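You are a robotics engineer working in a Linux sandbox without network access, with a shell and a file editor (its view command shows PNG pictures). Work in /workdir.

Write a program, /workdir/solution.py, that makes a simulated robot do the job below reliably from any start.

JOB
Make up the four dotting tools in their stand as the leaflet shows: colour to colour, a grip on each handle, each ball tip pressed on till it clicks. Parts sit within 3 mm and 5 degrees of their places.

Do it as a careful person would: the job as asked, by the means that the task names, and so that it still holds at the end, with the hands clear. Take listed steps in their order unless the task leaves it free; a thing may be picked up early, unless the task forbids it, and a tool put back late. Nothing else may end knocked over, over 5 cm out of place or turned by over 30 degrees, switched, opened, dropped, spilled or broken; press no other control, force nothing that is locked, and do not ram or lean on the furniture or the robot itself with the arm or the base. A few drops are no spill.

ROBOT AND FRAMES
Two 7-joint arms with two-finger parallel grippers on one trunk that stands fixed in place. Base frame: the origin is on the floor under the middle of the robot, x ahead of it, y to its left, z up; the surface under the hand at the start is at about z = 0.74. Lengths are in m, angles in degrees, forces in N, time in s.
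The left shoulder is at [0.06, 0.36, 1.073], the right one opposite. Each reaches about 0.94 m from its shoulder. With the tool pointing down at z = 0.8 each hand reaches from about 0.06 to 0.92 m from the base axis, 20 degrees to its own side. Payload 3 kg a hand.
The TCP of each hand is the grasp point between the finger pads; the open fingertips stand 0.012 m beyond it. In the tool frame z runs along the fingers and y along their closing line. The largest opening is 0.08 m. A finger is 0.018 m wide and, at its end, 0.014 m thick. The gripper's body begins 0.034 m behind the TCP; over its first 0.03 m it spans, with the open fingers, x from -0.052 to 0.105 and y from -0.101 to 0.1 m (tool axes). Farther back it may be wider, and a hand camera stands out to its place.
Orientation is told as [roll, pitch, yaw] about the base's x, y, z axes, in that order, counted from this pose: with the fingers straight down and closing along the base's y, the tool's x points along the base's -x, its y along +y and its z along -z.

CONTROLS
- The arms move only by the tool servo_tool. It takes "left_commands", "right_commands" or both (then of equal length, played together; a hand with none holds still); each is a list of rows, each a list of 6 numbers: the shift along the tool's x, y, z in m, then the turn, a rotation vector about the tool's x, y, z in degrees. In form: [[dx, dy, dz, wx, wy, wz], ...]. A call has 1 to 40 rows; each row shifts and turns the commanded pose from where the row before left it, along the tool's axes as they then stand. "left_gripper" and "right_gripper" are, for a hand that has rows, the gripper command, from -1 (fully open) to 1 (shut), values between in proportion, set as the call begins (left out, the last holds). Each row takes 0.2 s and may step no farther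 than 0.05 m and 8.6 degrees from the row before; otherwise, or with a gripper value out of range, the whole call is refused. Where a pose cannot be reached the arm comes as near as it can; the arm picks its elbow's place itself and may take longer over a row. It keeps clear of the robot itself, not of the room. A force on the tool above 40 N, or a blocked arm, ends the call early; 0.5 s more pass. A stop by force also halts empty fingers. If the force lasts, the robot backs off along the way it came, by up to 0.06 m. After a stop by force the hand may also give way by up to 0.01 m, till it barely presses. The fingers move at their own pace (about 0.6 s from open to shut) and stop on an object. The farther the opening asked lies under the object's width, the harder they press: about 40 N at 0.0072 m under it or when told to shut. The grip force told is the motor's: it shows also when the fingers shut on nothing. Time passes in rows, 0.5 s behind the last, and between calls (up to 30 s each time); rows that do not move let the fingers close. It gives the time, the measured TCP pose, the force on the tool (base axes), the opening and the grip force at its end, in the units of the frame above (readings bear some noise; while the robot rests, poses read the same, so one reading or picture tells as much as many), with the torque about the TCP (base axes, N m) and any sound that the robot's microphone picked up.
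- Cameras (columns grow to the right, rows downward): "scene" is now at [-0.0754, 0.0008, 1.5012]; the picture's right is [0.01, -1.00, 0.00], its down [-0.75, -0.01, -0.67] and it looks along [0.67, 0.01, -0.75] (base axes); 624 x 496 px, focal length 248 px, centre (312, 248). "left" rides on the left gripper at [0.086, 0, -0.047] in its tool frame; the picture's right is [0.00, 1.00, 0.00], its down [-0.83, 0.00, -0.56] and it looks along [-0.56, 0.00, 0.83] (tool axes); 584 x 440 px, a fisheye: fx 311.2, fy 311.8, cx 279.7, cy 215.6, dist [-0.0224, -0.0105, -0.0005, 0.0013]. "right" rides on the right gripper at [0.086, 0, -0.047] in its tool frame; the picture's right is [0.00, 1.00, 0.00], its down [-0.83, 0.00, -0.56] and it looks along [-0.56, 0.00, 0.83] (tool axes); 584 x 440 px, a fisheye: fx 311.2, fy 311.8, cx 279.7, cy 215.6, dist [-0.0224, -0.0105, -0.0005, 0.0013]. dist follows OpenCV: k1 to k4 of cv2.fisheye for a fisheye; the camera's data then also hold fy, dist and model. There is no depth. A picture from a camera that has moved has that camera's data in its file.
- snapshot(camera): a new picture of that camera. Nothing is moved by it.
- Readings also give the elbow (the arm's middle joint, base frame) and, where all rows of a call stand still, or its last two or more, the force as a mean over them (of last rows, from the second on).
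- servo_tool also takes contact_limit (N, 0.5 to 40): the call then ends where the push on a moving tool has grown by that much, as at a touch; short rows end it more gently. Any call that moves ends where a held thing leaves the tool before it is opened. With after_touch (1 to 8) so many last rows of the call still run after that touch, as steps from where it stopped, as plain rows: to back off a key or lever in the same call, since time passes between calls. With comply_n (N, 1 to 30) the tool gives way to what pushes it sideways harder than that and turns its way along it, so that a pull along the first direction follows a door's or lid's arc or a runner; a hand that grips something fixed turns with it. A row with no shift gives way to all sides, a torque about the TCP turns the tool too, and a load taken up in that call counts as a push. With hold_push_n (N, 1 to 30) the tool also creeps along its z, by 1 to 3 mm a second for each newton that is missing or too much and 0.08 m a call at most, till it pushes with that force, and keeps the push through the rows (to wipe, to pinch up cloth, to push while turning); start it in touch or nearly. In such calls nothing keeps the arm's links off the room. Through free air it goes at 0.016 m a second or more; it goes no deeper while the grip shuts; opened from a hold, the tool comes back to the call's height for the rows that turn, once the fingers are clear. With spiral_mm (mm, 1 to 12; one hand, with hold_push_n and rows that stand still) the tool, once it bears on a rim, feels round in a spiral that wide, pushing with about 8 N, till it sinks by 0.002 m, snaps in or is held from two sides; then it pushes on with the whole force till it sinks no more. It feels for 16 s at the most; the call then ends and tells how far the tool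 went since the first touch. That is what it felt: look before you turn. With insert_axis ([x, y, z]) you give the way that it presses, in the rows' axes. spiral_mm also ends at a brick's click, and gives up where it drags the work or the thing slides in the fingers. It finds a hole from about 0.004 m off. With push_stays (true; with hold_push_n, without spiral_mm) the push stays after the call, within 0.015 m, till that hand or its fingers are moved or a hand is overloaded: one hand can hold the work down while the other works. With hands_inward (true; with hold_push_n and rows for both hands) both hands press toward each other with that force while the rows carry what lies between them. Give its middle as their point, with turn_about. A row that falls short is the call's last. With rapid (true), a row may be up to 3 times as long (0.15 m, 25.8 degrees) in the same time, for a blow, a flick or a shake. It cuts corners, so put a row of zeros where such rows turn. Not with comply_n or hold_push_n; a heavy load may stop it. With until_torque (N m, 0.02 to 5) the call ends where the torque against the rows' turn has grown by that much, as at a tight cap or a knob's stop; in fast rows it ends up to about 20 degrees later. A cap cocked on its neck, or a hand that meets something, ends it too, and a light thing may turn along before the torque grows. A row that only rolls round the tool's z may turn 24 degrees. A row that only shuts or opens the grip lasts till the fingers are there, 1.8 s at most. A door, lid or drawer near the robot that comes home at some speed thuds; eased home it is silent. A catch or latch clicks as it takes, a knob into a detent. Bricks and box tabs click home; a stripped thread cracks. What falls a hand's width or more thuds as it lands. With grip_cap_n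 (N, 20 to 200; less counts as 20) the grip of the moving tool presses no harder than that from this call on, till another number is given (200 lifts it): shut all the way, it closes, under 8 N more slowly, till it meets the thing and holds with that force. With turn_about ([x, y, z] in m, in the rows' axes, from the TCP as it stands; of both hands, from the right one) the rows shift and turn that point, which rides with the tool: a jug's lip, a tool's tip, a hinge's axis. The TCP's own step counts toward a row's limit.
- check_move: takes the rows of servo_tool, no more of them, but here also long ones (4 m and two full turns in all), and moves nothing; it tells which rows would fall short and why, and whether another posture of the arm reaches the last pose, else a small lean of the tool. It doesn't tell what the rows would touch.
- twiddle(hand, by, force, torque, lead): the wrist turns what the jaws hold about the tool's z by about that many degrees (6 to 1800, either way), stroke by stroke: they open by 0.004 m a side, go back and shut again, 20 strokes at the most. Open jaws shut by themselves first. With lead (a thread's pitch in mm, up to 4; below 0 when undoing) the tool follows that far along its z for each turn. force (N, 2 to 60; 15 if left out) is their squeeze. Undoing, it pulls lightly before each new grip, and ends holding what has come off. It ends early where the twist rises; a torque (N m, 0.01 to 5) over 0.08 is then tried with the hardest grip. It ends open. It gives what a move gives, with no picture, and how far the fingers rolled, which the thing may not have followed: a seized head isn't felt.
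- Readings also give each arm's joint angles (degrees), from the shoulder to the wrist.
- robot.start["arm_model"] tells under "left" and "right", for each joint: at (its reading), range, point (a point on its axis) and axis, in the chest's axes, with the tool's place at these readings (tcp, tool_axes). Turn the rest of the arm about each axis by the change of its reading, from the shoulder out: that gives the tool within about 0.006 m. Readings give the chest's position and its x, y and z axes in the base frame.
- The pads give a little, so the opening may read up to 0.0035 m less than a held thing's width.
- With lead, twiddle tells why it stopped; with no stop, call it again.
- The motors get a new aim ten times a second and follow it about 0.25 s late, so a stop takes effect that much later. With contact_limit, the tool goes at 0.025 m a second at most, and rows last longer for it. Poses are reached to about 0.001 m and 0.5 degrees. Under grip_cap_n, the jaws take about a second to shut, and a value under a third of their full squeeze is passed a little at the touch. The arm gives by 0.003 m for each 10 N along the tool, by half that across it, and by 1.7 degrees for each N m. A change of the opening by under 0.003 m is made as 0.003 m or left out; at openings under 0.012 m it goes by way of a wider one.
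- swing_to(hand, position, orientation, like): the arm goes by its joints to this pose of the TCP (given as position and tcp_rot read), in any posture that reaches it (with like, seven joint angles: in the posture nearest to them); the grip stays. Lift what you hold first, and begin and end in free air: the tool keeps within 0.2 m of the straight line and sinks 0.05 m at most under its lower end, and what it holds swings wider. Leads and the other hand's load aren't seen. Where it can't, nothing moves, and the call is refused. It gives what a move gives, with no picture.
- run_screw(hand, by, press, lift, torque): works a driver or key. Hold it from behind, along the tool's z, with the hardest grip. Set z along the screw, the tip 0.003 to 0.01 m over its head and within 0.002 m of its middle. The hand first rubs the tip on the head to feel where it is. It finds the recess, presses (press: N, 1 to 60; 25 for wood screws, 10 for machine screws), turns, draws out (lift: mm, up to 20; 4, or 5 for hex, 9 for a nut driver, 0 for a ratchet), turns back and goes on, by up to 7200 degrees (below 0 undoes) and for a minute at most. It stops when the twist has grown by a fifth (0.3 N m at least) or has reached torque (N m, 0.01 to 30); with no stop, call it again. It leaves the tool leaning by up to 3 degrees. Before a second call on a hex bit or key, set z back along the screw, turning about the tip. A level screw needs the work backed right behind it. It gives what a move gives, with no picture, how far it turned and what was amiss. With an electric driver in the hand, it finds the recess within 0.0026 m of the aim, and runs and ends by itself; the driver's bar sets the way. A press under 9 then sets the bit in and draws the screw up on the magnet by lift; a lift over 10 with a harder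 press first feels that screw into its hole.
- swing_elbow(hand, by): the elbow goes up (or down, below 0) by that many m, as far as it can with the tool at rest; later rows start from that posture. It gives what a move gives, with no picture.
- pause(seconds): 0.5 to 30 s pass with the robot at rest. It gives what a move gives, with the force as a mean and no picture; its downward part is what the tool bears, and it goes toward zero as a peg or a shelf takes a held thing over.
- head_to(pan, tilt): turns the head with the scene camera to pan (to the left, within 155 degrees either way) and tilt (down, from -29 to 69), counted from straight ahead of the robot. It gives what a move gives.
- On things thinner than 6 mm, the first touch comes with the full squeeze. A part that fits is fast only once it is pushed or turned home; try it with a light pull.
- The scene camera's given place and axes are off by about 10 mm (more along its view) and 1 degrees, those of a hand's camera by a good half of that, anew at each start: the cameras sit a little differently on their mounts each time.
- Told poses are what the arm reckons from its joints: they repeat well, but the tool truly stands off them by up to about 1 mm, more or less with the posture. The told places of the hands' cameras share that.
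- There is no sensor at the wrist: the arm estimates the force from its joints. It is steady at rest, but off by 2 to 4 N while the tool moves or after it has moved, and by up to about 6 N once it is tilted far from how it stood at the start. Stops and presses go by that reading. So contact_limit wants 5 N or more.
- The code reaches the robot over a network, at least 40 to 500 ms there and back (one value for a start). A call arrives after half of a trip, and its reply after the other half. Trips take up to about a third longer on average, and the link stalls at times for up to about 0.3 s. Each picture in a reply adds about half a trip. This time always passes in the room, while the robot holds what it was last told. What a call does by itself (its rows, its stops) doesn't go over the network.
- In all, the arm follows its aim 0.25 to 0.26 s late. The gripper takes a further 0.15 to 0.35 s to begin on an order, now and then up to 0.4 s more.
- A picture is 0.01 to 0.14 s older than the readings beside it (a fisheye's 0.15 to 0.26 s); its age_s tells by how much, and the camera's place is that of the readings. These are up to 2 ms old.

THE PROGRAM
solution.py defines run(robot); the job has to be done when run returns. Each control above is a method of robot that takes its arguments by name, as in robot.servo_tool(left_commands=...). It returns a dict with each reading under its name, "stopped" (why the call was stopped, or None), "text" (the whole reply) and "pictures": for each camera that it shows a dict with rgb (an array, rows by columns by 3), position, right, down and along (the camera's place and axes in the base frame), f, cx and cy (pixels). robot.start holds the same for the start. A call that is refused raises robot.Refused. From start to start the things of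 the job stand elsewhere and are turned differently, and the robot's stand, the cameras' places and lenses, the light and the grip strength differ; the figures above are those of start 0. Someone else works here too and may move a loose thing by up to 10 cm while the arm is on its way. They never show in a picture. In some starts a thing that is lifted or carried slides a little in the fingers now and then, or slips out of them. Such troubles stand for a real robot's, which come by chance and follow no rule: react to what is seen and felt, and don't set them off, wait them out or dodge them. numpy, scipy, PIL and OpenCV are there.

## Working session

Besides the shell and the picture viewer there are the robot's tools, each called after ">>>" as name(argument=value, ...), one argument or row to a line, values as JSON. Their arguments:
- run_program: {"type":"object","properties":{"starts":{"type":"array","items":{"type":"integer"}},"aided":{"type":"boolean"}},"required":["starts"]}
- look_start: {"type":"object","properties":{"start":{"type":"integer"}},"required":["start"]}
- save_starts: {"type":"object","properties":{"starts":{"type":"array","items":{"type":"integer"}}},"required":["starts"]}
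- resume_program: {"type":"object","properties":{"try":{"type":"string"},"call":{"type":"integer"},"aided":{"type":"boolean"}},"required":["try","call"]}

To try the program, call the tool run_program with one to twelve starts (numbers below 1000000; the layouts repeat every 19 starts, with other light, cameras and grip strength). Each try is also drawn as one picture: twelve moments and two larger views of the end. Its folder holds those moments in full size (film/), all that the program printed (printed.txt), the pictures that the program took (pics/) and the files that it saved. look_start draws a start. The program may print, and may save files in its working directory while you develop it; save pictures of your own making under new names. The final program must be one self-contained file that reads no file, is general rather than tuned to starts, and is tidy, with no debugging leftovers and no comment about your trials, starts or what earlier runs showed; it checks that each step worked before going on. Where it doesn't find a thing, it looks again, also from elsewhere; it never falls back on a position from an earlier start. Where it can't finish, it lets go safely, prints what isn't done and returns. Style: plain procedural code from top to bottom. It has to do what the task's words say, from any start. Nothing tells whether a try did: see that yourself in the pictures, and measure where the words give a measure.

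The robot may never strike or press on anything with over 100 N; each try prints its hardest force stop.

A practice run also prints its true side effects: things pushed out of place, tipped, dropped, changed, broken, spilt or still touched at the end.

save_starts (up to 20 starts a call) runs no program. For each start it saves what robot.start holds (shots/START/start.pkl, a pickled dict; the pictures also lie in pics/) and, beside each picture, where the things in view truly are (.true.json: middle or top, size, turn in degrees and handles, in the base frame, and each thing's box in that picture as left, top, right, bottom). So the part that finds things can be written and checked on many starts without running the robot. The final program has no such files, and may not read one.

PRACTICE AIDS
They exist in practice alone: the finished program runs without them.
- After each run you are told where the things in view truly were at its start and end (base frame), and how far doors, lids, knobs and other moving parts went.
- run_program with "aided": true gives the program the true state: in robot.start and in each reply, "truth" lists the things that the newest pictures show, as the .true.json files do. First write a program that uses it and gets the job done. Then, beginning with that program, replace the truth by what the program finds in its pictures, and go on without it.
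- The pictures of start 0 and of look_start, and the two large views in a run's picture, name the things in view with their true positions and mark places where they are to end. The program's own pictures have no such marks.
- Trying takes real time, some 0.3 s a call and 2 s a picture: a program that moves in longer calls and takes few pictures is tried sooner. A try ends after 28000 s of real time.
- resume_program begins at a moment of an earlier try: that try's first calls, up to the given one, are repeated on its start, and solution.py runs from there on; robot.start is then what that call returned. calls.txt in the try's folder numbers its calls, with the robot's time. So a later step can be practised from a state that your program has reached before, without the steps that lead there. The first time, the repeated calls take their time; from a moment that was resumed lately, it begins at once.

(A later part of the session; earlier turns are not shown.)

```bash
cd /workdir; ls runs/007*; cut -c1-260 runs/007*/printed.txt | head -70; grep -v '  mv' runs/007*/printed.txt | cut -c1-200
```

```text
calls.txt
film
film.png
log.pkl
pics
printed.txt
solution.py
  mv 1.2 right [ 0.6    -0.4202  0.9804] [0.1 0.  0.1] e [ 0.  -0.2  0.4] j [ -3   6  -4 126   1  49  -7] F [-0.2, 2.2, -0.2] w 0.08 []
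  mv 4.4 left [0.739  0.018  0.8805] [  0.2  -0.2 -96.8] e [ 0.  -0.5  0.5] j [ 16  52  17  69 -15  61 -63] F [0.9, -0.8, 1.5] w 0.08 []
  mv 7.1 left [0.7388 0.0177 0.9199] [  0.    0.1 -26.6] e [-0.2 -0.8 -0.1] j [23 48  5 68 -4 64  2] F [0.6, -1.7, -0.2] w 0.08 []
  mv 9.8 left [0.7389 0.0187 0.8798] [ 0.1  0.1 43.5] e [-0.1  0.2 -0.2] j [31 52 -6 68  6 61 68] F [-0.3, -0.8, 1.7] w 0.08 []
  mv 13.8 left [0.6002 0.4194 0.9795] [-0.1  0.1 -0.2] e [ 0.2 -0.6 -0.5] j [  6   6 -12 126   2  49  -8] F [0.0, -2.2, 0.2] w 0.08 []
  mv 17.3 right [0.7264 0.0051 0.8795] [ -0.1  -0.2 -41.2] e [ 0.4 -1.  -0.5] j [28 51  1 68 -1 60 70] F [0.0, 1.7, -0.8] w 0.08 []
  mv 20.0 right [0.7257 0.0052 0.9198] [-0.1  0.1 29. ] e [-0.3 -0.9 -0.2] j [ 21  49  12  68 -10  64   4] F [0.7, 2.6, 0.2] w 0.08 []
  mv 22.6 right [0.726  0.006  0.8798] [ 0.1  0.1 98.8] e [-0.  -0.1 -0.2] j [ 14  54  23  68 -21  62 -61] F [-1.1, 1.2, 1.1] w 0.08 []
== handle blue
PLAN right blue (np.float64(3.9849166917801493), 30, (np.float64(1.9849166917801493), np.int64(200), np.float64(0.697), 29, -159, 1.0), (0, 0))
  mv 24.7 left [0.6546 0.3286 0.8726] [0.1 0.  6.2] e [ 0.5 -0.5  0.6] j [ 10  24  -8 117   5  39   6] F [-0.5, -1.3, 0.4] w 0.0302 []
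  mv 26.0 left [0.6541 0.329  0.8063] [0.1 0.  6.1] e [ 0.  -0.1 -0.7] j [ 11  32  -8 117   8  32   4] F [0.4, 0.5, 0.0] w 0.0302 []
  mv 27.0 left [0.6546 0.329  0.7748] [0.1 0.  6.1] e [ 0.5 -0.1  0.8] j [ 10  36  -7 116   8  29   4] F [0.0, 0.5, 1.5] w 0.0302 []
  mv 28.3 left [0.6537 0.329  0.7614] [0.2 0.  6.1] e [-0.4 -0.1 -0.6] j [ 10  38  -7 115   8  28   3] F [-0.8, 0.0, 1.4] w 0.0302 []
  mv 29.9 left [0.6536 0.3291 0.7613] [0.2 0.  6.1] e [-0.5 -0.  -0.7] j [ 10  38  -7 115   8  27   3] F [-1.2, -0.3, 1.2] w 0.0116 []
INHAND grasp left blue tool handle [-18.6   0.9   2.3] tilt 89 yaw 96.0 w 0.0116 [0.672, 0.332, 0.759]
  mv 31.2 left [0.6539 0.3291 0.8118] [0.2 0.  6.1] e [-0.2 -0.  -0.2] j [ 11  31  -8 117   7  32   4] F [0.1, -0.3, -0.6] w 0.0116 []
INHAND lift left blue tool handle [-18.3   1.    1.8] tilt 89 yaw 96.0 w 0.0116 [0.672, 0.332, 0.81]
  mv 35.2 right [ 0.6196 -0.1133  1.0437] [49.1 20.6 22.2] e [-0.4 -0.2  0.6] j [-7 29 21 91 36 89 -8] F [-0.1, 1.8, 0.3] w 0.03 []
  mv 39.4 left [ 6.197e-01 -2.000e-04  9.303e-01] [  0.4 -44.9 -90.4] e [-0.3 -0.2  0.3] j [-17  36  49 114  35  26 -98] F [0.3, 1.7, -1.0] w 0.0116 []
INHAND carried left blue tool handle [-18.    0.4   1.5] tilt 44 yaw -2.0 w 0.0116 [0.62, -0.014, 0.942]
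  mv 40.7 right [ 0.6197 -0.0742  1.0017] [49.1 20.8 22.3] e [-0.3 -0.4 -0.1] j [-4 33 22 91 36 83 -8] F [-0.4, 1.0, 0.5] w 0.03 []
  mv 42.3 right [ 0.6202 -0.0348  0.9631] [49.1 20.7 22.2] e [0.2 0.1 0.2] j [ 0 38 22 89 36 78 -7] F [0.4, 2.0, 2.6] w 0.03 []
  mv 44.2 right [ 0.62   -0.0347  0.9632] [49.1 20.7 22.2] e [-0.   0.1  0.3] j [ 0 38 22 89 36 78 -7] F [-0.1, 1.6, 2.8] w 0.0085 []
  mv 45.8 left [6.197e-01 2.000e-04 9.301e-01] [  0.3 -45.3 -90.4] e [-0.2  0.2  0. ] j [-18  36  50 114  35  26 -99] F [0.5, 2.4, -0.9] w 0.0346 []
  mv 46.9 left [0.6201 0.043  0.9723] [ -0.1 -44.8 -89.9] e [ 0.1  0.6 -0.1] j [-26  28  53 117  37  33 -99] F [0.7, 1.3, -1.4] w 0.0346 []
INHAND taken right blue tool handle [-15.3  -0.4  26.9] tilt 45 yaw -2.0 w 0.0085 [0.62, -0.013, 0.941]
  mv 50.5 left [0.5992 0.4205 0.9794] [-0.2 -0.1  0. ] e [-0.8  0.5 -0.6] j [-16   6  10 126  -1  48  -6] F [0.4, -0.5, 0.4] w 0.0346 []
  mv 56.7 right [0.8065 0.0809 0.8933] [  0.   30.2 200.1] e [ 0.5 -0.5  0.3] j [  12   67   35   56  -54   39 -145] F [0.2, 1.2, -0.2] w 0.0085 []
INHAND above right blue tool handle [-14.8   0.1  26.4] tilt 0 yaw -162.0 w 0.0085 [0.807, 0.081, 0.863]
  mv 57.9 right [0.8057 0.0808 0.8746] [  0.   30.1 200.1] e [-0.3 -0.6  0.3] j [  12   69   34   56  -54   38 -144] F [0.9, 1.8, 1.9] w 0.0085 []
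INHAND near right blue tool handle [-15.   -0.1  26.6] tilt 0 yaw -162.0 w 0.0085 [0.806, 0.081, 0.844]
  mv 59.2 right [0.8054 0.0813 0.8618] [  0.   30.1 200.1] e [-0.6 -0.1 -0.5] j [  13   70   34   55  -55   37 -144] F [-1.0, 0.7, 0.4] w 0.0085 []
  mv 60.0 right [0.8064 0.0814 0.8631] [  0.   30.2 200.1] e [ 0.  -0.1  0.4] j [  13   70   34   55  -55   37 -144] F [-2.1, 1.1, -1.1] w 0.0085 []
  mv 61.3 right [0.8066 0.0813 0.859 ] [  0.   30.1 200.1] e [ 0.2 -0.2 30.7] j [  13   71   34   54  -55   37 -144] F [-1.7, 0.4, 2.8] w 0.0085 ['stopped in row 3 (right hand): the force on the tool changed by as much as was asked; the ']
DEPTH blue tool handle 27.7
  mv 68.0 right [0.8051 0.0847 0.8307] [2.000e-01 2.960e+01 2.001e+02] e [ -1.5   3.4 -28.3] j [  15   74   32   51  -54   36 -145] F [-0.4, 0.3, 1.7] w 0.0085 ['the right tool went since the first touch: [-0.0016, 0.0036, -0.0281]', 'stopped in row 3 (right h
DEPTH2 blue tool handle -0.6
INHAND seated right blue tool handle [-15.    0.5  25.7] tilt 1 yaw -163.0 w 0.0085 [0.805, 0.084, 0.801]
  mv 69.9 right [0.8051 0.0847 0.8307] [  0.2  29.6 200. ] e [0. 0. 0.] j [  15   74   32   51  -54   36 -145] F [-0.3, 0.8, 0.7] w 0.0304 []
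  mv 71.1 right [0.8054 0.0847 0.8901] [  0.2  30.  200. ] e [ 0.3  0.  -0.6] j [  13   67   34   56  -53   39 -145] F [-1.4, 1.3, -0.8] w 0.0304 []
DONE blue tool handle {'name': 'blue tool handle', 'centre': [0.804, 0.084, 0.8], 'size': [0.013, 0.013, 0.101], 'yaw': -163.0, 'tilt': 0, 'foot_top_z': [0.75, 0.851]}
== handle green
PLAN right green (np.float64(1.9905666876396741), 20, (np.float64(0.6572333543063409), np.int64(176), np.float64(0.671), 40, -131, np.float64(0.0238)), (0, 0))
  mv 73.3 left [0.6588 0.2791 0.8725] [ 0.  -0.1  5.8] e [-0.3 -1.   0.5] j [ -4  26  12 115  -8  40  19] F [-0.2, 0.5, 0.8] w 0.0296 []
  mv 74.6 left [0.659  0.279  0.8071] [ 0.  -0.1  5.8] e [-0.1 -1.1  0.1] j [ -2  33  10 114 -10  33  20] F [-0.4, -0.2, 0.7] w 0.0296 []
  mv 75.6 left [0.6593 0.2791 0.774 ] [0.  0.  5.8] e [ 0.2 -1.   0. ] j [ -2  38   9 113 -11  30  21] F [-0.4, -0.2, 0.6] w 0.0296 []
  mv 76.9 left [0.6592 0.2805 0.762 ] [ 0.  -0.1  5.8] e [0.1 0.4 0. ] j [ -1  39   8 113 -11  29  21] F [-0.7, -0.4, 2.0] w 0.0296 []
  mv 78.5 left [0.6592 0.2806 0.7619] [ 0.  -0.1  5.8] e [ 0.1  0.5 -0.1] j [ -1  39   8 113 -11  29  21] F [-0.8, -0.6, 1.6] w 0.0114 []
INHAND grasp left green tool handle [-17.9   0.6   2.9] tilt 90 yaw 96.0 w 0.0114 [0.677, 0.283, 0.759]
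  mv 79.8 left [0.6587 0.2807 0.8107] [0.  0.1 5.8] e [-0.4  0.6 -1.3] j [ -2  33  10 115 -10  33  20] F [-0.3, -1.4, 0.3] w 0.0114 []
INHAND lift left green tool handle [-18.4   0.4   2.7] tilt 90 yaw 96.0 w 0.0114 [0.677, 0.283, 0.808]
  mv 86.2 right [ 0.6206 -0.1134  1.0428] [46.9 14.3 14.6] e [ 0.6 -0.3 -0.3] j [ -4  21  17 100  41  78 -12] F [-0.6, 0.9, 1.3] w 0.0304 []
  mv 90.4 left [6.203e-01 4.000e-04 9.312e-01] [  0.1 -45.2 -90. ] e [0.3 0.4 1.2] j [-33  52  65 116  -5  22 -71] F [0.5, 1.5, -2.3] w 0.0114 []
INHAND carried left green tool handle [-17.1   0.7   1.9] tilt 45 yaw 0.0 w 0.0114 [0.621, -0.013, 0.942]
  mv 91.7 right [ 0.6212 -0.0732  1.0021] [47.  14.  14.6] e [ 0.2 -0.4  0.3] j [ -1  26  18 100  42  72 -12] F [-1.2, 1.5, 3.0] w 0.0304 []
  mv 93.4 right [ 0.6214 -0.0326  0.9627] [47.  14.  14.6] e [ 0.4  1.3 -0.2] j [  2  31  19  99  42  66 -11] F [1.0, 1.7, 2.1] w 0.0304 []
  mv 95.2 right [ 0.6214 -0.033   0.9626] [46.8 14.  14.5] e [ 0.3  0.5 -0.2] j [  2  31  19  99  42  66 -11] F [0.4, 1.5, 1.7] w 0.0085 []
  mv 97.1 left [6.202e-01 2.000e-04 9.314e-01] [  0.1 -45.  -90. ] e [0.1 0.1 1.1] j [-33  51  65 116  -5  22 -71] F [1.2, 2.1, -1.5] w 0.0355 []
  mv 98.1 left [0.6195 0.0419 0.9733] [  0.2 -45.  -90.1] e [-0.5 -0.5  0.9] j [-43  48  72 119  -3  27 -72] F [0.6, 0.5, -1.7] w 0.0355 []
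INHAND taken right green tool handle [-9.4 -0.5 27.1] tilt 45 yaw 0.0 w 0.0085 [0.621, -0.013, 0.942]
  mv 101.5 left [0.5998 0.4201 0.9787] [ 0.  -0.1  0.2] e [-0.2  0.1 -1.3] j [-41   7  35 126  -5  48  -2] F [0.0, -1.1, 1.3] w 0.0355 []
  mv 107.2 right [0.7626 0.0398 0.8937] [1.00e-01 2.02e+01 1.76e+02] e [-0.2  0.1  0.7] j [  14   55   26   69  -44   48 -122] F [-0.2, -0.1, 1.2] w 0.0085 []
INHAND above right green tool handle [-9.5  0.7 27.1] tilt 0 yaw 176.0 w 0.0085 [0.763, 0.039, 0.865]
  mv 108.2 right [0.7636 0.0395 0.8729] [1.00e-01 2.01e+01 1.76e+02] e [ 0.8 -0.2  0.2] j [  15   57   25   68  -44   47 -122] F [-1.7, 0.4, 1.2] w 0.0085 []
INHAND near right green tool handle [-9.5  0.4 27.3] tilt 0 yaw 176.0 w 0.0085 [0.764, 0.039, 0.844]
  mv 109.5 right [0.763  0.0394 0.8608] [  0.2  20.1 176. ] e [ 0.2 -0.3  0.1] j [  15   58   25   68  -45   46 -121] F [-0.8, 2.2, 2.2] w 0.0085 []
  mv 110.9 right [0.7632 0.0394 0.8571] [  0.2  20.1 175.9] e [ 0.3 -0.2 30.4] j [  15   59   24   68  -45   46 -121] F [0.2, 1.5, -0.5] w 0.0085 ['stopped in row 4 (right hand): the force on the tool changed by as much as was asked; the ']
DEPTH green tool handle 27.4
  mv 119.7 right [0.76   0.0434 0.8287] [  0.7  19.5 176.2] e [ -3.2   4.  -28.4] j [  16   62   23   66  -45   45 -121] F [-0.6, 2.9, 3.2] w 0.0085 ['the right tool went since the first touch: [-0.0034, 0.0036, -0.0282]', 'stopped in row 3 (right hand): it sa
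== handle blue
PLAN right blue (np.float64(3.9849166917801493), 30, (np.float64(1.9849166917801493), np.int64(200), np.float64(0.697), 29, -159, 1.0), (0, 0))
INHAND grasp left blue tool handle [-18.6   0.9   2.3] tilt 89 yaw 96.0 w 0.0116 [0.672, 0.332, 0.759]
INHAND lift left blue tool handle [-18.3   1.    1.8] tilt 89 yaw 96.0 w 0.0116 [0.672, 0.332, 0.81]
INHAND carried left blue tool handle [-18.    0.4   1.5] tilt 44 yaw -2.0 w 0.0116 [0.62, -0.014, 0.942]
INHAND taken right blue tool handle [-15.3  -0.4  26.9] tilt 45 yaw -2.0 w 0.0085 [0.62, -0.013, 0.941]
INHAND above right blue tool handle [-14.8   0.1  26.4] tilt 0 yaw -162.0 w 0.0085 [0.807, 0.081, 0.863]
INHAND near right blue tool handle [-15.   -0.1  26.6] tilt 0 yaw -162.0 w 0.0085 [0.806, 0.081, 0.844]
DEPTH blue tool handle 27.7
DEPTH2 blue tool handle -0.6
INHAND seated right blue tool handle [-15.    0.5  25.7] tilt 1 yaw -163.0 w 0.0085 [0.805, 0.084, 0.801]
DONE blue tool handle {'name': 'blue tool handle', 'centre': [0.804, 0.084, 0.8], 'size': [0.013, 0.013, 0.101], 'yaw': -163.0, 'tilt': 0, 'foot_top_z': [0.75, 0.851]}
== handle green
PLAN right green (np.float64(1.9905666876396741), 20, (np.float64(0.6572333543063409), np.int64(176), np.float64(0.671), 40, -131, np.float64(0.0238)), (0, 0))
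INHAND grasp left green tool handle [-17.9   0.6   2.9] tilt 90 yaw 96.0 w 0.0114 [0.677, 0.283, 0.759]
INHAND lift left green tool handle [-18.4   0.4   2.7] tilt 90 yaw 96.0 w 0.0114 [0.677, 0.283, 0.808]
INHAND carried left green tool handle [-17.1   0.7   1.9] tilt 45 yaw 0.0 w 0.0114 [0.621, -0.013, 0.942]
INHAND taken right green tool handle [-9.4 -0.5 27.1] tilt 45 yaw 0.0 w 0.0085 [0.621, -0.013, 0.942]
INHAND above right green tool handle [-9.5  0.7 27.1] tilt 0 yaw 176.0 w 0.0085 [0.763, 0.039, 0.865]
INHAND near right green tool handle [-9.5  0.4 27.3] tilt 0 yaw 176.0 w 0.0085 [0.764, 0.039, 0.844]
DEPTH green tool handle 27.4
DEPTH2 green tool handle -1.0
INHAND seated right green tool handle [-8.3  0.  26.5] tilt 1 yaw 176.0 w 0.0085 [0.761, 0.043, 0.801]
DONE green tool handle {'name': 'green tool handle', 'centre': [0.762, 0.042, 0.8], 'size': [0.013, 0.013, 0.101], 'yaw': 176.0, 'tilt': 0, 'foot_top_z': [0.75, 0.851]}
== handle yellow
PLAN right yellow (np.float64(0.012460308672065289), 0, (np.float64(0.012460308672065289), np.int64(26), np.float64(0.664), 56, 2, np.float64(0.0232)), (0, 0))
INHAND grasp left yellow tool handle [-17.7   0.9   2.9] tilt 90 yaw 96.0 w 0.0117 [0.682, 0.234, 0.759]
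INHAND lift left yellow tool handle [-17.4   0.6   3.5] tilt 90 yaw 96.0 w 0.0117 [0.681, 0.234, 0.808]
INHAND carried left yellow tool handle [-16.9   0.8   2.9] tilt 45 yaw -4.0 w 0.0117 [0.621, -0.014, 0.94]
INHAND taken right yellow tool handle [ 0.6 -0.1 29.2] tilt 45 yaw -4.0 w 0.0083 [0.62, -0.014, 0.94]
INHAND above right yellow tool handle [ 0.6  0.3 29.4] tilt 0 yaw 20.0 w 0.0085 [0.719, -0.002, 0.864]
INHAND near right yellow tool handle [ 0.9  0.2 29.7] tilt 0 yaw 20.0 w 0.0085 [0.719, -0.002, 0.844]
DEPTH yellow tool handle 25.3
DEPTH2 yellow tool handle -0.3
INHAND seated right yellow tool handle [ 0.7 -0.3 29.1] tilt 0 yaw 19.0 w 0.0085 [0.719, -0.001, 0.801]
DONE yellow tool handle {'name': 'yellow tool handle', 'centre': [0.719, 0.0, 0.8], 'size': [0.013, 0.013, 0.101], 'yaw': 19.0, 'tilt': 0, 'foot_top_z': [0.75, 0.851]}
== handle red
PLAN right red (np.float64(0.005827178041550625), 0, (np.float64(0.005827178041550625), np.int64(26), np.float64(0.606), 47, 1, np.float64(0.0232)), (0, 0))
INHAND grasp left red tool handle [-17.7   0.5   4.3] tilt 90 yaw 96.0 w 0.0116 [0.667, 0.383, 0.758]
INHAND lift left red tool handle [-18.3  -0.3   2.8] tilt 90 yaw 96.0 w 0.0116 [0.667, 0.383, 0.809]
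INHAND carried left red tool handle [-17.5   0.9   3.5] tilt 45 yaw -3.0 w 0.0116 [0.62, -0.015, 0.94]
INHAND taken right red tool handle [ 1.3 -0.1 29.3] tilt 45 yaw -4.0 w 0.0085 [0.619, -0.015, 0.94]
INHAND above right red tool handle [ 0.9 -0.2 29.3] tilt 0 yaw 21.0 w 0.0085 [0.676, -0.044, 0.864]
INHAND near right red tool handle [ 0.7 -0.4 30. ] tilt 0 yaw 21.0 w 0.0085 [0.676, -0.044, 0.844]
DEPTH red tool handle -0.1
INHAND seated right red tool handle [ 1.   0.1 29.2] tilt 1 yaw 20.0 w 0.0083 [0.676, -0.043, 0.801]
DONE red tool handle {'name': 'red tool handle', 'centre': [0.676, -0.043, 0.8], 'size': [0.013, 0.013, 0.101], 'yaw': 20.0, 'tilt': 0, 'foot_top_z': [0.75, 0.851]}
== grip blue
PLAN right blue (np.float64(4.773224796307818), 30, (np.float64(2.563960728279413), np.int64(194), np.float64(0.699), 31, -148, np.float64(0.0086)), (np.float64(0.20926406802840483), np.int64(80), np.
INHAND grasp right grey finger grip [-3.6 -0.   5.4] tilt 0 yaw -103.0 w 0.0168 [0.707, -0.223, 0.76]
INHAND lift right grey finger grip [-3.4  0.1  5.8] tilt 0 yaw -103.0 w 0.0168 [0.706, -0.223, 0.809]
INHAND above right grey finger grip [-4.5 -0.1  6.3] tilt 0 yaw 11.0 w 0.0168 [0.805, 0.082, 0.899]
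INHAND near right grey finger grip [-4.9  0.1  6.2] tilt 0 yaw 11.0 w 0.0168 [0.803, 0.084, 0.88]
DEPTH grey finger grip -0.2
INHAND seated right grey finger grip [-3.3  0.1  5.6] tilt 0 yaw 11.0 w 0.0168 [0.804, 0.084, 0.827]
DONE grey finger grip {'name': 'grey finger grip', 'centre': [0.804, 0.084, 0.827], 'size': [0.018, 0.018, 0.029], 'yaw': 11.0, 'tilt': 0, 'foot_top_z': [0.812, 0.841]}
== grip green
PLAN right green (np.float64(2.1211066941823415), 10, (np.float64(1.3985443283450008), np.int64(194), np.float64(0.689), 52, -162, np.float64(0.0204)), (np.float64(0.05589569917067402), np.int64(20), 
INHAND grasp right grey finger grip [-0.8 -0.1  5.5] tilt 0 yaw -103.0 w 0.0169 [0.695, -0.272, 0.76]
INHAND lift right grey finger grip [-1.4 -0.5  4.8] tilt 0 yaw -103.0 w 0.0169 [0.695, -0.272, 0.81]
INHAND above right grey finger grip [-1.  -0.1  6.2] tilt 0 yaw 71.0 w 0.0169 [0.763, 0.04, 0.901]
INHAND near right grey finger grip [-1.5  0.6  5.9] tilt 0 yaw 71.0 w 0.0169 [0.762, 0.042, 0.882]
DEPTH grey finger grip -0.8
INHAND seated right grey finger grip [-1.7 -0.1  5.3] tilt 0 yaw 71.0 w 0.0169 [0.761, 0.042, 0.827]
DONE grey finger grip {'name': 'grey finger grip', 'centre': [0.761, 0.042, 0.827], 'size': [0.018, 0.018, 0.029], 'yaw': 71.0, 'tilt': 0, 'foot_top_z': [0.812, 0.841]}
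== grip yellow
PLAN right yellow (np.float64(0.28335721329362273), 0, (np.float64(0.0124603086720653), np.int64(26), np.float64(0.663), 56, 2, np.float64(0.0139)), (np.float64(0.2708969046215574), np.int64(20), np.f
INHAND grasp right grey finger grip [ 0.2 -0.4  5.6] tilt 0 yaw -103.0 w 0.0169 [0.684, -0.321, 0.76]
INHAND lift right grey finger grip [-0.1 -0.6  5.3] tilt 0 yaw -103.0 w 0.0169 [0.684, -0.321, 0.81]
INHAND above right grey finger grip [-0.1 -0.5  6.2] tilt 1 yaw -97.0 w 0.0169 [0.719, -0.002, 0.901]
INHAND near right grey finger grip [0.3 0.  5.3] tilt 0 yaw -97.0 w 0.0169 [0.718, 0.0, 0.881]
DEPTH grey finger grip -0.6
INHAND seated right grey finger grip [ 0.3 -0.9  5.6] tilt 0 yaw -97.0 w 0.0169 [0.719, -0.001, 0.827]
DONE grey finger grip {'name': 'grey finger grip', 'centre': [0.719, 0.0, 0.827], 'size': [0.018, 0.018, 0.029], 'yaw': -97.0, 'tilt': 0, 'foot_top_z': [0.812, 0.841]}
== grip red
PLAN right red (np.float64(0.020032928194279896), 0, (np.float64(0.005827178041550655), np.int64(26), np.float64(0.606), 47, 1, np.float64(0.0262)), (np.float64(0.014205750152729242), np.int64(2), np.
INHAND grasp right grey finger grip [-0.6 -0.5  6.6] tilt 0 yaw -103.0 w 0.0169 [0.673, -0.37, 0.76]
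INHAND lift right grey finger grip [ 0.2 -0.5  7.1] tilt 0 yaw -103.0 w 0.0169 [0.672, -0.369, 0.809]
INHAND above right grey finger grip [-0.2  0.   6.4] tilt 0 yaw -79.0 w 0.0169 [0.676, -0.043, 0.9]
INHAND near right grey finger grip [-1.1 -0.3  6. ] tilt 0 yaw -79.0 w 0.0169 [0.676, -0.043, 0.881]
DEPTH grey finger grip 0.1
INHAND seated right grey finger grip [-0.3  0.2  6.5] tilt 0 yaw -79.0 w 0.0169 [0.677, -0.042, 0.827]
DONE grey finger grip {'name': 'grey finger grip', 'centre': [0.676, -0.043, 0.827], 'size': [0.018, 0.018, 0.029], 'yaw': -79.0, 'tilt': 0, 'foot_top_z': [0.812, 0.841]}
== tip blue
PLAN right blue (np.float64(3.882866300697004), 30, (np.float64(1.6903253432831438), np.int64(200), np.float64(0.694), 30, -159, np.float64(0.022)), (np.float64(0.19254095741386057), np.int64(-58), np
INHAND grasp right blue ball tip [ 4.2 -0.2 -6.5] tilt 0 yaw 77.0 w 0.0131 [0.741, -0.385, 0.768]
INHAND lift right blue ball tip [ 4.5 -0.5 -6.8] tilt 0 yaw 77.0 w 0.0131 [0.74, -0.385, 0.818]
INHAND above right blue ball tip [ 4.9  0.1 -6.3] tilt 0 yaw -25.0 w 0.0131 [0.807, 0.082, 0.908]
INHAND near right blue ball tip [ 3.9 -0.  -5.6] tilt 0 yaw -25.0 w 0.0131 [0.805, 0.084, 0.888]
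DEPTH blue ball tip 5.1
DEPTH2 blue ball tip -0.4 True
INHAND seated right blue ball tip [ 4.3  0.6 -5.9] tilt 0 yaw -25.0 w 0.0131 [0.806, 0.085, 0.864]
DONE blue ball tip {'name': 'blue ball tip', 'centre': [0.804, 0.084, 0.865], 'size': [0.014, 0.014, 0.046], 'yaw': -25.0, 'tilt': 1, 'foot_top_z': [0.842, 0.888]}
== tip green
PLAN right green (np.float64(2.1742639015681755), 10, (np.float64(1.3202225170252584), np.int64(194), np.float64(0.688), 54, -162, np.float64(0.0121)), (np.float64(0.18737471787625057), np.int64(50), 
INHAND grasp right green ball tip [ 2.  -0.  -6.7] tilt 1 yaw 77.0 w 0.0134 [0.775, -0.239, 0.766]
INHAND lift right green ball tip [ 2.1 -0.3 -7. ] tilt 1 yaw 77.0 w 0.0134 [0.775, -0.24, 0.816]
INHAND above right green ball tip [ 1.8 -0.  -7.4] tilt 0 yaw -139.0 w 0.0134 [0.763, 0.04, 0.909]
INHAND near right green ball tip [ 2.1  0.2 -7.2] tilt 0 yaw -139.0 w 0.0134 [0.763, 0.042, 0.887]
DEPTH green ball tip 7.2
DEPTH2 green ball tip -0.1 True
INHAND seated right green ball tip [ 1.6  0.5 -6.5] tilt 1 yaw -139.0 w 0.0134 [0.763, 0.042, 0.862]
DONE green ball tip {'name': 'green ball tip', 'centre': [0.761, 0.042, 0.863], 'size': [0.014, 0.014, 0.042], 'yaw': -139.0, 'tilt': 1, 'foot_top_z': [0.842, 0.884]}
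== tip yellow
PLAN right yellow (np.float64(0.11322160207256171), 0, (np.float64(0.012460308672065289), np.int64(26), np.float64(0.663), 58, 2, np.float64(0.0173)), (np.float64(0.10076129340049643), np.int64(26), n
INHAND grasp right yellow ball tip [-0.2  0.1 -5.1] tilt 1 yaw 76.0 w 0.0131 [0.763, -0.288, 0.765]
INHAND lift right yellow ball tip [-0.  -0.4 -5.5] tilt 0 yaw 76.0 w 0.0131 [0.763, -0.289, 0.815]
INHAND above right yellow ball tip [-0.9 -0.4 -4.3] tilt 0 yaw 77.0 w 0.0131 [0.72, -0.001, 0.905]
INHAND near right yellow ball tip [-0.7 -0.2 -4. ] tilt 0 yaw 77.0 w 0.0131 [0.72, 0.0, 0.885]
DEPTH yellow ball tip 5.8
DEPTH2 yellow ball tip -0.2 True
INHAND seated right yellow ball tip [-0.9 -0.2 -4.5] tilt 0 yaw 76.0 w 0.0131 [0.72, 0.0, 0.861]
DONE yellow ball tip {'name': 'yellow ball tip', 'centre': [0.719, 0.0, 0.861], 'size': [0.014, 0.014, 0.039], 'yaw': 76.0, 'tilt': 1, 'foot_top_z': [0.842, 0.881]}
== tip red
PLAN right red (np.float64(0.0058811131579441355), 0, (np.float64(0.005827178041550668), np.int64(26), np.float64(0.605), 49, 1, np.float64(0.0202)), (np.float64(5.3935116393467683e-05), np.int64(2), 
INHAND grasp right red ball tip [-0.2 -0.5 -4.1] tilt 0 yaw 77.0 w 0.0133 [0.751, -0.337, 0.764]
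INHAND lift right red ball tip [-0.7 -0.3 -4.1] tilt 0 yaw 76.0 w 0.0133 [0.751, -0.336, 0.814]
INHAND above right red ball tip [-0.9 -0.9 -3.9] tilt 0 yaw 100.0 w 0.0133 [0.677, -0.044, 0.904]
INHAND near right red ball tip [-1.4 -0.1 -3. ] tilt 0 yaw 100.0 w 0.0133 [0.676, -0.042, 0.884]
DEPTH red ball tip 4.8
DEPTH2 red ball tip -0.8 True
INHAND seated right red ball tip [-0.8  0.1 -3.7] tilt 0 yaw 100.0 w 0.0133 [0.676, -0.042, 0.86]
DONE red ball tip {'name': 'red ball tip', 'centre': [0.676, -0.042, 0.86], 'size': [0.014, 0.014, 0.037], 'yaw': 100.0, 'tilt': 0, 'foot_top_z': [0.842, 0.879]}
```

```bash
cd /workdir && ls -la && ls runs && cat aided1.py
```

```text
total 92
drwxr-xr-x  7 agent agent  4096 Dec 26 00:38 .
drwxr-xr-x 22 root  root   4096 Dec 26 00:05 ..
-rw-r--r--  1 agent agent 12375 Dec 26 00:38 aided1.py
-rw-r--r--  1 agent agent  3195 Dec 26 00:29 body.py
-rw-r--r--  1 agent agent  1074 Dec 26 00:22 geo.py
-rw-r--r--  1 agent agent  1867 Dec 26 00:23 lib0.py
-rw-r--r--  1 agent agent  1058 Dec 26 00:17 mont.py
drwxr-xr-x  2 agent agent  4096 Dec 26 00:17 pics
drwxr-xr-x  8 agent agent  4096 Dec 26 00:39 runs
drwxr-xr-x 21 agent agent  4096 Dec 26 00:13 shots
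-rw-r--r--  1 agent agent 12375 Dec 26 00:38 solution.py
drwxr-xr-x  2 agent agent  4096 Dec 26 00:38 src
-rw-r--r--  1 agent agent  2173 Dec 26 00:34 standfit.py
drwxr-xr-x  3 agent agent  4096 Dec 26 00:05 start0
-rw-r--r--  1 agent agent  2012 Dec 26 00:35 t1.py
-rw-r--r--  1 agent agent  1026 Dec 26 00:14 tab.py
-rw-r--r--  1 agent agent   532 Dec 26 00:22 zoom.py
002_start1
003_start0
004_start0
005_start0
006_start0
007_start17
import numpy as np, cv2, pickle
from scipy.spatial.transform import Rotation
UP=np.array([0.,0,1]); DOWN_AXES=np.diag([-1.,1,-1])
SIDE={'left':1,'right':-1}; OTHER={'left':'right','right':'left'}
COLOURS=['red','yellow','green','blue']
TIP_LEN=dict(red=.037,yellow=.039,green=.042,blue=.046)
W={}
LOG=[]
class Lost(Exception): pass
def axes(a): return Rotation.from_euler('xyz',a,degrees=True).as_matrix()@DOWN_AXES
def angles(R): return Rotation.from_matrix(R@DOWN_AXES).as_euler('xyz',degrees=True)
def shoulder(h): return np.array([0.06,0.36*SIDE[h],1.073])
def measured(h):
    r=W['reply'];a=np.array(r[h+'_tcp_rot'],float)
    if h in W['aim']: a[2]+=360*np.round((W['aim'][h][1][2]-a[2])/360)
    return np.array(r[h+'_position'],float),a
def extra(r): return [l for l in r['text'].split('\n') if not l.startswith(('t:','left','right','chest','head','stops so far'))]
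def move(h,way,opening=None,step=0.035,**opt):
    p0,a0=W['aim'][h];poses=[]
    for p1,a1 in way:
        p1=np.array(p1,float);a1=np.array(a1,float)
        z0,z1=axes(a0)[:,2],axes(a1)[:,2]
        n=int(max(1,np.ceil(np.linalg.norm(p1-p0)/step),np.ceil(np.abs(a1-a0).max()/8)))
        while True:
            part=[];ok=True;pp,Rp=p0,axes(a0)
            for s in np.arange(1,n+1)/n:
                a=a0+s*(a1-a0);R=axes(a);p=p0+s*(p1-p0)
                p[:2]+=0.207*(R[:,2]-z0-s*(z1-z0))[:2]
                row=np.r_[Rp.T@(p-pp),np.degrees(Rotation.from_matrix(Rp.T@R).as_rotvec())]
                ok&=np.linalg.norm(row[:3])<=step*1.001 and np.linalg.norm(row[3:])<=8.3
                part.append((p,a,row));pp,Rp=p,R
            if ok: break
            n+=1
        poses+=part;p0,a0=p1,a1
    heard=[]
    for i in range(0,len(poses),40):
        ch=poses[i:i+40]
        arg={h+'_commands':[c[2].tolist() for c in ch]}
        if opening is not None: arg[h+'_gripper']=float(1-opening/0.04)
        r=W['reply']=W['robot'].servo_tool(**arg,**opt)
        W['aim'][h]=ch[-1][:2]
        p,a=measured(h);e=p-ch[-1][0];ea=a-ch[-1][1]
        ex=extra(r)
        if r['stopped'] or np.linalg.norm(e)>0.004 or 'hold_push_n' in opt: W['aim'][h]=(p,a)
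        elif not opt: W['aim'][h]=(ch[-1][0]+0.25*e,ch[-1][1]+0.25*ea)
        print('  mv %.1f'%r['t'],h,np.round(p,4),np.round(a,1),'e',np.round(e*1000,1),'j',np.round(r[h+'_joint angles']).astype(int),'F',r[h+'_contact_force'],'w',r[h+'_grip_width'],[x[:90] for x in ex])
        if r['stopped']: break
    return r
def jaws(h,opening): return move(h,[W['aim'][h]]*3,opening)
def travel(h,p,a,opening=None,height=0.93):
    p0,a0=W['aim'][h];z=max(height,min(p0[2],p[2]))
    way=[]
    if p0[2]<z-1e-3: way.append((np.r_[p0[:2],z],a0))
    way.append((np.r_[p[:2],max(z,p[2])],a))
    if p[2]<z-1e-3: way.append((p,a))
    return move(h,way,opening)
def snap(h,tag):
    r=W['robot'].snapshot(camera=h)
    rp=W['reply']
    LOG.append(dict(tag=tag,hand=h,pic=r['pictures'][h],truth=r.get('truth'),pose={k:(rp[k+'_position'],rp[k+'_tcp_rot'],rp[k+'_grip_width']) for k in SIDE},t=rp['t']))
    for t in r.get('truth',[]):
        if 'grip' in t['name']: continue
        o=W['T'].get(t['name'])
        if o and ('tray' in t['name'] or 'stand' in t['name'] or 'leaflet' in t['name'] or 'paint' in t['name']) and (np.linalg.norm(np.subtract(o['centre'],t['centre']))>0.002): print('MOVED',rp['t'],t['name'],o['centre'],o['yaw'],'->',t['centre'],t['yaw'])
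        W['T'][t['name']]=t
    return r
def true(r,name,p=None):
    L=[t for t in r['truth'] if t['name']==name]
    if not L: return W['T'].get(name)
    return L[0] if p is None else min(L,key=lambda t:np.linalg.norm(np.array(t['centre'])-p))
def inhand(h,name,tag):
    r=snap(h,tag+' '+name);p,a=measured(h);t=true(r,name,p)
    if t is None: print('INHAND none');raise Lost
    rel=axes(a).T@(np.array(t['centre'])-p)
    print('INHAND',tag,h,name,np.round(rel*1000,1),'tilt',t['tilt'],'yaw',t['yaw'],'w',W['reply'][h+'_grip_width'],t['centre'])
    if W['reply'][h+'_grip_width']<0.002 or np.linalg.norm(rel)>0.07: raise Lost
    return r,t
HAND_BOXES=[((-.02,-.103,-.1),(.02,.103,-.034)),((-.053,-.017,-.087),(-.02,.017,-.046)),((.02,-.022,-.075),(.105,.022,-.034)),((-.05,-.05,-.25),(.05,.05,-.1)),((-.011,-.046,-.034),(.011,.046,-.008)),((-.009,-.031,-.008),(.009,.031,.012))]
def clearance(p,R,posts):
    if not len(posts): return 1.
    q=(posts[:,:3]-p)@R
    return min((np.linalg.norm(np.maximum(0,np.maximum(np.array(lo)-q,q-np.array(hi))),axis=1)-posts[:,3]).min() for lo,hi in HAND_BOXES)
def post(xy,top,r): return [[xy[0],xy[1],z,r] for z in np.arange(top-r*0.7,0.75,-0.006)]
def arm_cost(h,p,a):
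    R=axes(a);z=R[:,2];s=shoulder(h);q=p-0.207*z
    d=q-s;D=np.linalg.norm(d)-0.08
    fore=d/np.linalg.norm(d);dn=-UP+fore*fore[2];dn/=np.linalg.norm(dn)
    b=np.arccos(np.clip((D*D+.3928**2-.3266**2)/(2*D*.3928),-1,1))
    fore=fore*np.cos(b)+dn*np.sin(b)
    fa=d/np.linalg.norm(d)*np.cos(b+0.21)+dn*np.sin(b+0.21)
    u=fa-z*(fa@z);u/=np.linalg.norm(u)
    reach=np.linalg.norm(q-0.088*u-s)
    j6=np.degrees(np.arccos(fa@z))
    az=np.degrees(np.arctan2(d[1],d[0]))
    uy=np.degrees(np.arctan2(u@R[:,1],-u@R[:,0]))
    j7=uy*-SIDE[h]
    guess=(a[2]-az)*SIDE[h]
    j7+=360*np.round((guess-j7)/360)
    c=(max(0,reach-0.67)/0.025)**2+(1e3 if reach>0.712 else 0)+(max(0,20-j6)/12)**2+(max(0,j7-70,-160-j7)/22)**2+(1e3 if not -200<j7<110 else 0)+abs(j7)/200
    return c,reach,j6,j7
def best_yaw(h,p,tilt,posts):
    best=(np.inf,0)
    for yaw in np.arange(-250,251,6):
        a=[0,tilt,yaw];c,reach,j6,j7=arm_cost(h,p,a)
        if c>100: continue
        cl=clearance(p,axes(a),posts)
        c+=(max(0,0.012-cl)/0.005)**2+(1e3 if cl<0.002 else 0)
        if c<best[0]: best=(c,yaw,round(reach,3),round(j6),round(j7),round(cl,4))
    return best
def holes():
    st=W['T']['tool stand'];y=np.radians(st['yaw']);ex=np.array([np.cos(y),np.sin(y),0]);ey=np.array([-np.sin(y),np.cos(y),0])
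    o=np.array(st['centre'])+ey*0.004;o[2]=0.778
    return {c:o+ex*(i-1.5)*0.06 for i,c in enumerate(COLOURS)}
def stand_posts(skip):
    H=holes();P=[]
    for c in COLOURS:
        if c!=skip and W['top'].get(c): P+=post(H[c],W['top'][c],0.007)
    return np.array(P)
def park(h): travel(h,np.array([0.6,0.42*SIDE[h],0.98]),[0,0,0],height=0.96)
def plan(h,c,z,pick=None):
    p=holes()[c].copy();p[2]=z;out=[]
    for t in (0,10,20,30,40):
        b=best_yaw(h,p,t,stand_posts(c));k=best_yaw(h,pick[0],t,pick[1]) if pick else (0,0)
        out.append((b[0]+k[0]+t/15,t,b,k))
    o=min(out,key=lambda o:o[0]);print('PLAN',h,c,o)
    return o
def settle(h,p,a):
    move(h,[(p,a)],step=0.01)
    for i in range(2):
        e=p-measured(h)[0]
        if np.linalg.norm(e[:2])<0.0005: break
        move(h,[(W['aim'][h][0]+e,a)])
def insert(h,name,c,a,below,entry,seat,hgt):
    p=holes()[c].copy();p[2]=entry+below+0.035
    travel(h,p,a,height=hgt);r,t=inhand(h,name,'above')
    tgt=holes()[c] if 'handle' in name else np.array(W['T'][c+' tool handle']['centre'])
    off=np.array(t['centre'])-measured(h)[0];below=measured(h)[0][2]-t['foot_top_z'][0]
    if np.abs(off[:2]).max()<0.0012: off*=0
    p=np.r_[tgt[:2]-off[:2],entry+below+0.015]
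    move(h,[(p,a)]);inhand(h,name,'near')
    p[2]=entry+below+0.003
    settle(h,p,a)
    r=move(h,[(np.r_[W['aim'][h][0][:2],seat+below-0.003],a)],step=0.004,contact_limit=8)
    bottom=measured(h)[0][2]-below
    print('DEPTH',name,round((bottom-seat)*1000,1))
    if 'tip' in name:
        for i in range(8):
            r=move(h,[(W['aim'][h][0]-UP*0.002,a)],step=0.002,grip_cap_n=200)
            if 'snap' in r['text'] or r[h+'_contact_force'][2]>22: break
        print('DEPTH2',name,round((measured(h)[0][2]-below-seat)*1000,1),'snap' in r['text'])
    elif bottom-seat>0.004:
        r=move(h,[W['aim'][h]]*3,hold_push_n=8,spiral_mm=4,insert_axis=(axes(a).T@-UP).tolist())
        print('DEPTH2',name,round((measured(h)[0][2]-below-seat)*1000,1))
    inhand(h,name,'seated')
    jaws(h,0.03)
    p=W['aim'][h][0]
    move(h,[(p+UP*0.06,a)]);r=snap(h,'done '+name)
    print('DONE',name,true(r,name,p))
def do_handle(c):
    name=c+' tool handle'
    cost,tilt,b,_=plan('right',c,0.83)
    if cost>100: print('UNREACHABLE');return
    for hgt in (0.11,0.045):
        for i in range(3):
            t=W['T'][name];y=t['yaw']-90;d=np.array([np.cos(np.radians(y)),np.sin(np.radians(y)),0])
            g=np.array(t['centre'])-d*0.018;g[2]=0.762;a=[0,0,y]
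            travel('left',g+UP*hgt,a,opening=0.03,height=0.93 if hgt>0.1 else 0.8);snap('left','look '+name)
            if np.linalg.norm(np.subtract(W['T'][name]['centre'],t['centre']))<0.002: break
    move('left',[(g+UP*0.012,a)]);move('left',[(g,a)],step=0.005,contact_limit=10)
    jaws('left',0);inhand('left',name,'grasp')
    move('left',[(g+UP*0.05,a)]);inhand('left',name,'lift')
    pl=np.array([np.clip(W['T']['tool stand']['centre'][0]-0.1,0.5,0.62),0,0.93]);aL=np.array([0,-45,-90]);RL=axes(aL);up=-RL[:,0]
    RR=axes([45,0,0])@Rotation.from_euler('y',tilt,degrees=True).as_matrix();aR=angles(RR)
    travel('right',pl+up*0.16,aR,opening=0.03,height=0.96)
    travel('left',pl,aL);r,t=inhand('left',name,'carried')
    g=np.array(t['centre'])+up*0.0295
    move('right',[(g+up*0.055,aR)]);snap('right','hand1 '+name)
    move('right',[(g,aR)],step=0.015);snap('right','hand2 '+name)
    jaws('right',0);jaws('left',0.035)
    move('left',[(pl-RL[:,2]*0.06,aL)]);inhand('right',name,'taken')
    park('left')
    insert('right',name,c,[0,tilt,b[1]],0.08,0.778,0.75,0.96)
    W['top'][c]=0.851
def do_small(c,kind):
    name='grey finger grip' if kind=='grip' else c+' ball tip'
    below=0.021 if kind=='grip' else 0.015
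    def where(r):
        L=[t for t in r['truth'] if t['centre'][2]<0.775 and ('grip' in t['name'] or 'ball' in t['name'])]
        return L
    t=W['T']['tip tray'];travel('right',np.array(t['centre'])+[0,0,0.17],[0,0,0],opening=0.032);r=snap('right','tray '+name)
    for hgt in (0.1,0.05):
        L=where(r);mine=[t for t in L if t['name']==name]
        if not mine: print('NONE LEFT');return
        t=max(mine,key=lambda t:t['centre'][1]) if hgt>0.06 else min(mine,key=lambda t:np.linalg.norm(t['centre']-g))
        g=np.array(t['centre']);g[2]=0.745+below
        if hgt>0.06:
            posts=np.array(sum([post(o['centre'],o['foot_top_z'][1],0.007) for o in L if o is not t],[]))
            cost,tilt,b,k=plan('right',c,(0.812 if kind=='grip' else 0.842)+below,(g,posts))
            if cost>100: print('UNREACHABLE');return
            a=[0,tilt,k[1]]
        travel('right',g+UP*hgt,a,height=0.86 if hgt>0.06 else 0.8);r=snap('right','look '+name)
    g[:2]=true(r,name,g)['centre'][:2]
    move('right',[(g+UP*0.035,a)]);move('right',[(g,a)],step=0.005,contact_limit=10)
    jaws('right',0);inhand('right',name,'grasp')
    move('right',[(g+UP*0.05,a)]);inhand('right',name,'lift')
    insert('right',name,c,[0,tilt,b[1]],below,0.851,0.812 if kind=='grip' else 0.842,0.93)
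    if kind=='tip': W['top'][c]=0.842+TIP_LEN[c]
def run(robot):
    W.update(robot=robot,reply=robot.start,aim={},T={t['name']:t for t in robot.start['truth']},top={})
    for h in SIDE: W['aim'][h]=measured(h)
    try:
        for h in ('left','right'):
            park(OTHER[h])
            o=np.array(W['T']['tool stand']['centre']);s=shoulder(h);d=o-s;az=np.degrees(np.arctan2(d[1],d[0]));D=np.linalg.norm(d[:2])
            for dy,z,tilt in ((-70,0.88,0),(0,0.92,0),(70,0.88,0)):
                p=o-np.r_[d[:2],0]/D*max(0,D-0.76);p[2]=z
                travel(h,p,[0,tilt,az+dy],height=0.86);snap(h,'calib')
        for step in ('handle','grip','tip'):
            H=holes()
            for c in sorted(COLOURS,key=lambda c:-np.linalg.norm(H[c]-shoulder('right'))):
                if step!='handle' and c not in W['top']: continue
                print('==',step,c)
                try: do_handle(c) if step=='handle' else do_small(c,step)
                except Lost:
                    print('LOST',step,c)
                    for h in SIDE:
                        p,a=W['aim'][h];r=snap(h,'lost')
                    W['reply']=robot.pause(seconds=2)
                    for h in SIDE: park(h)
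                    for h in SIDE: r=snap(h,'lost2');print([(t['name'],t['centre'],t['tilt']) for t in r['truth'] if 'tray' not in t['name']])
        park('right')
    finally:
        pickle.dump(LOG,open('log.pkl','wb'))
```

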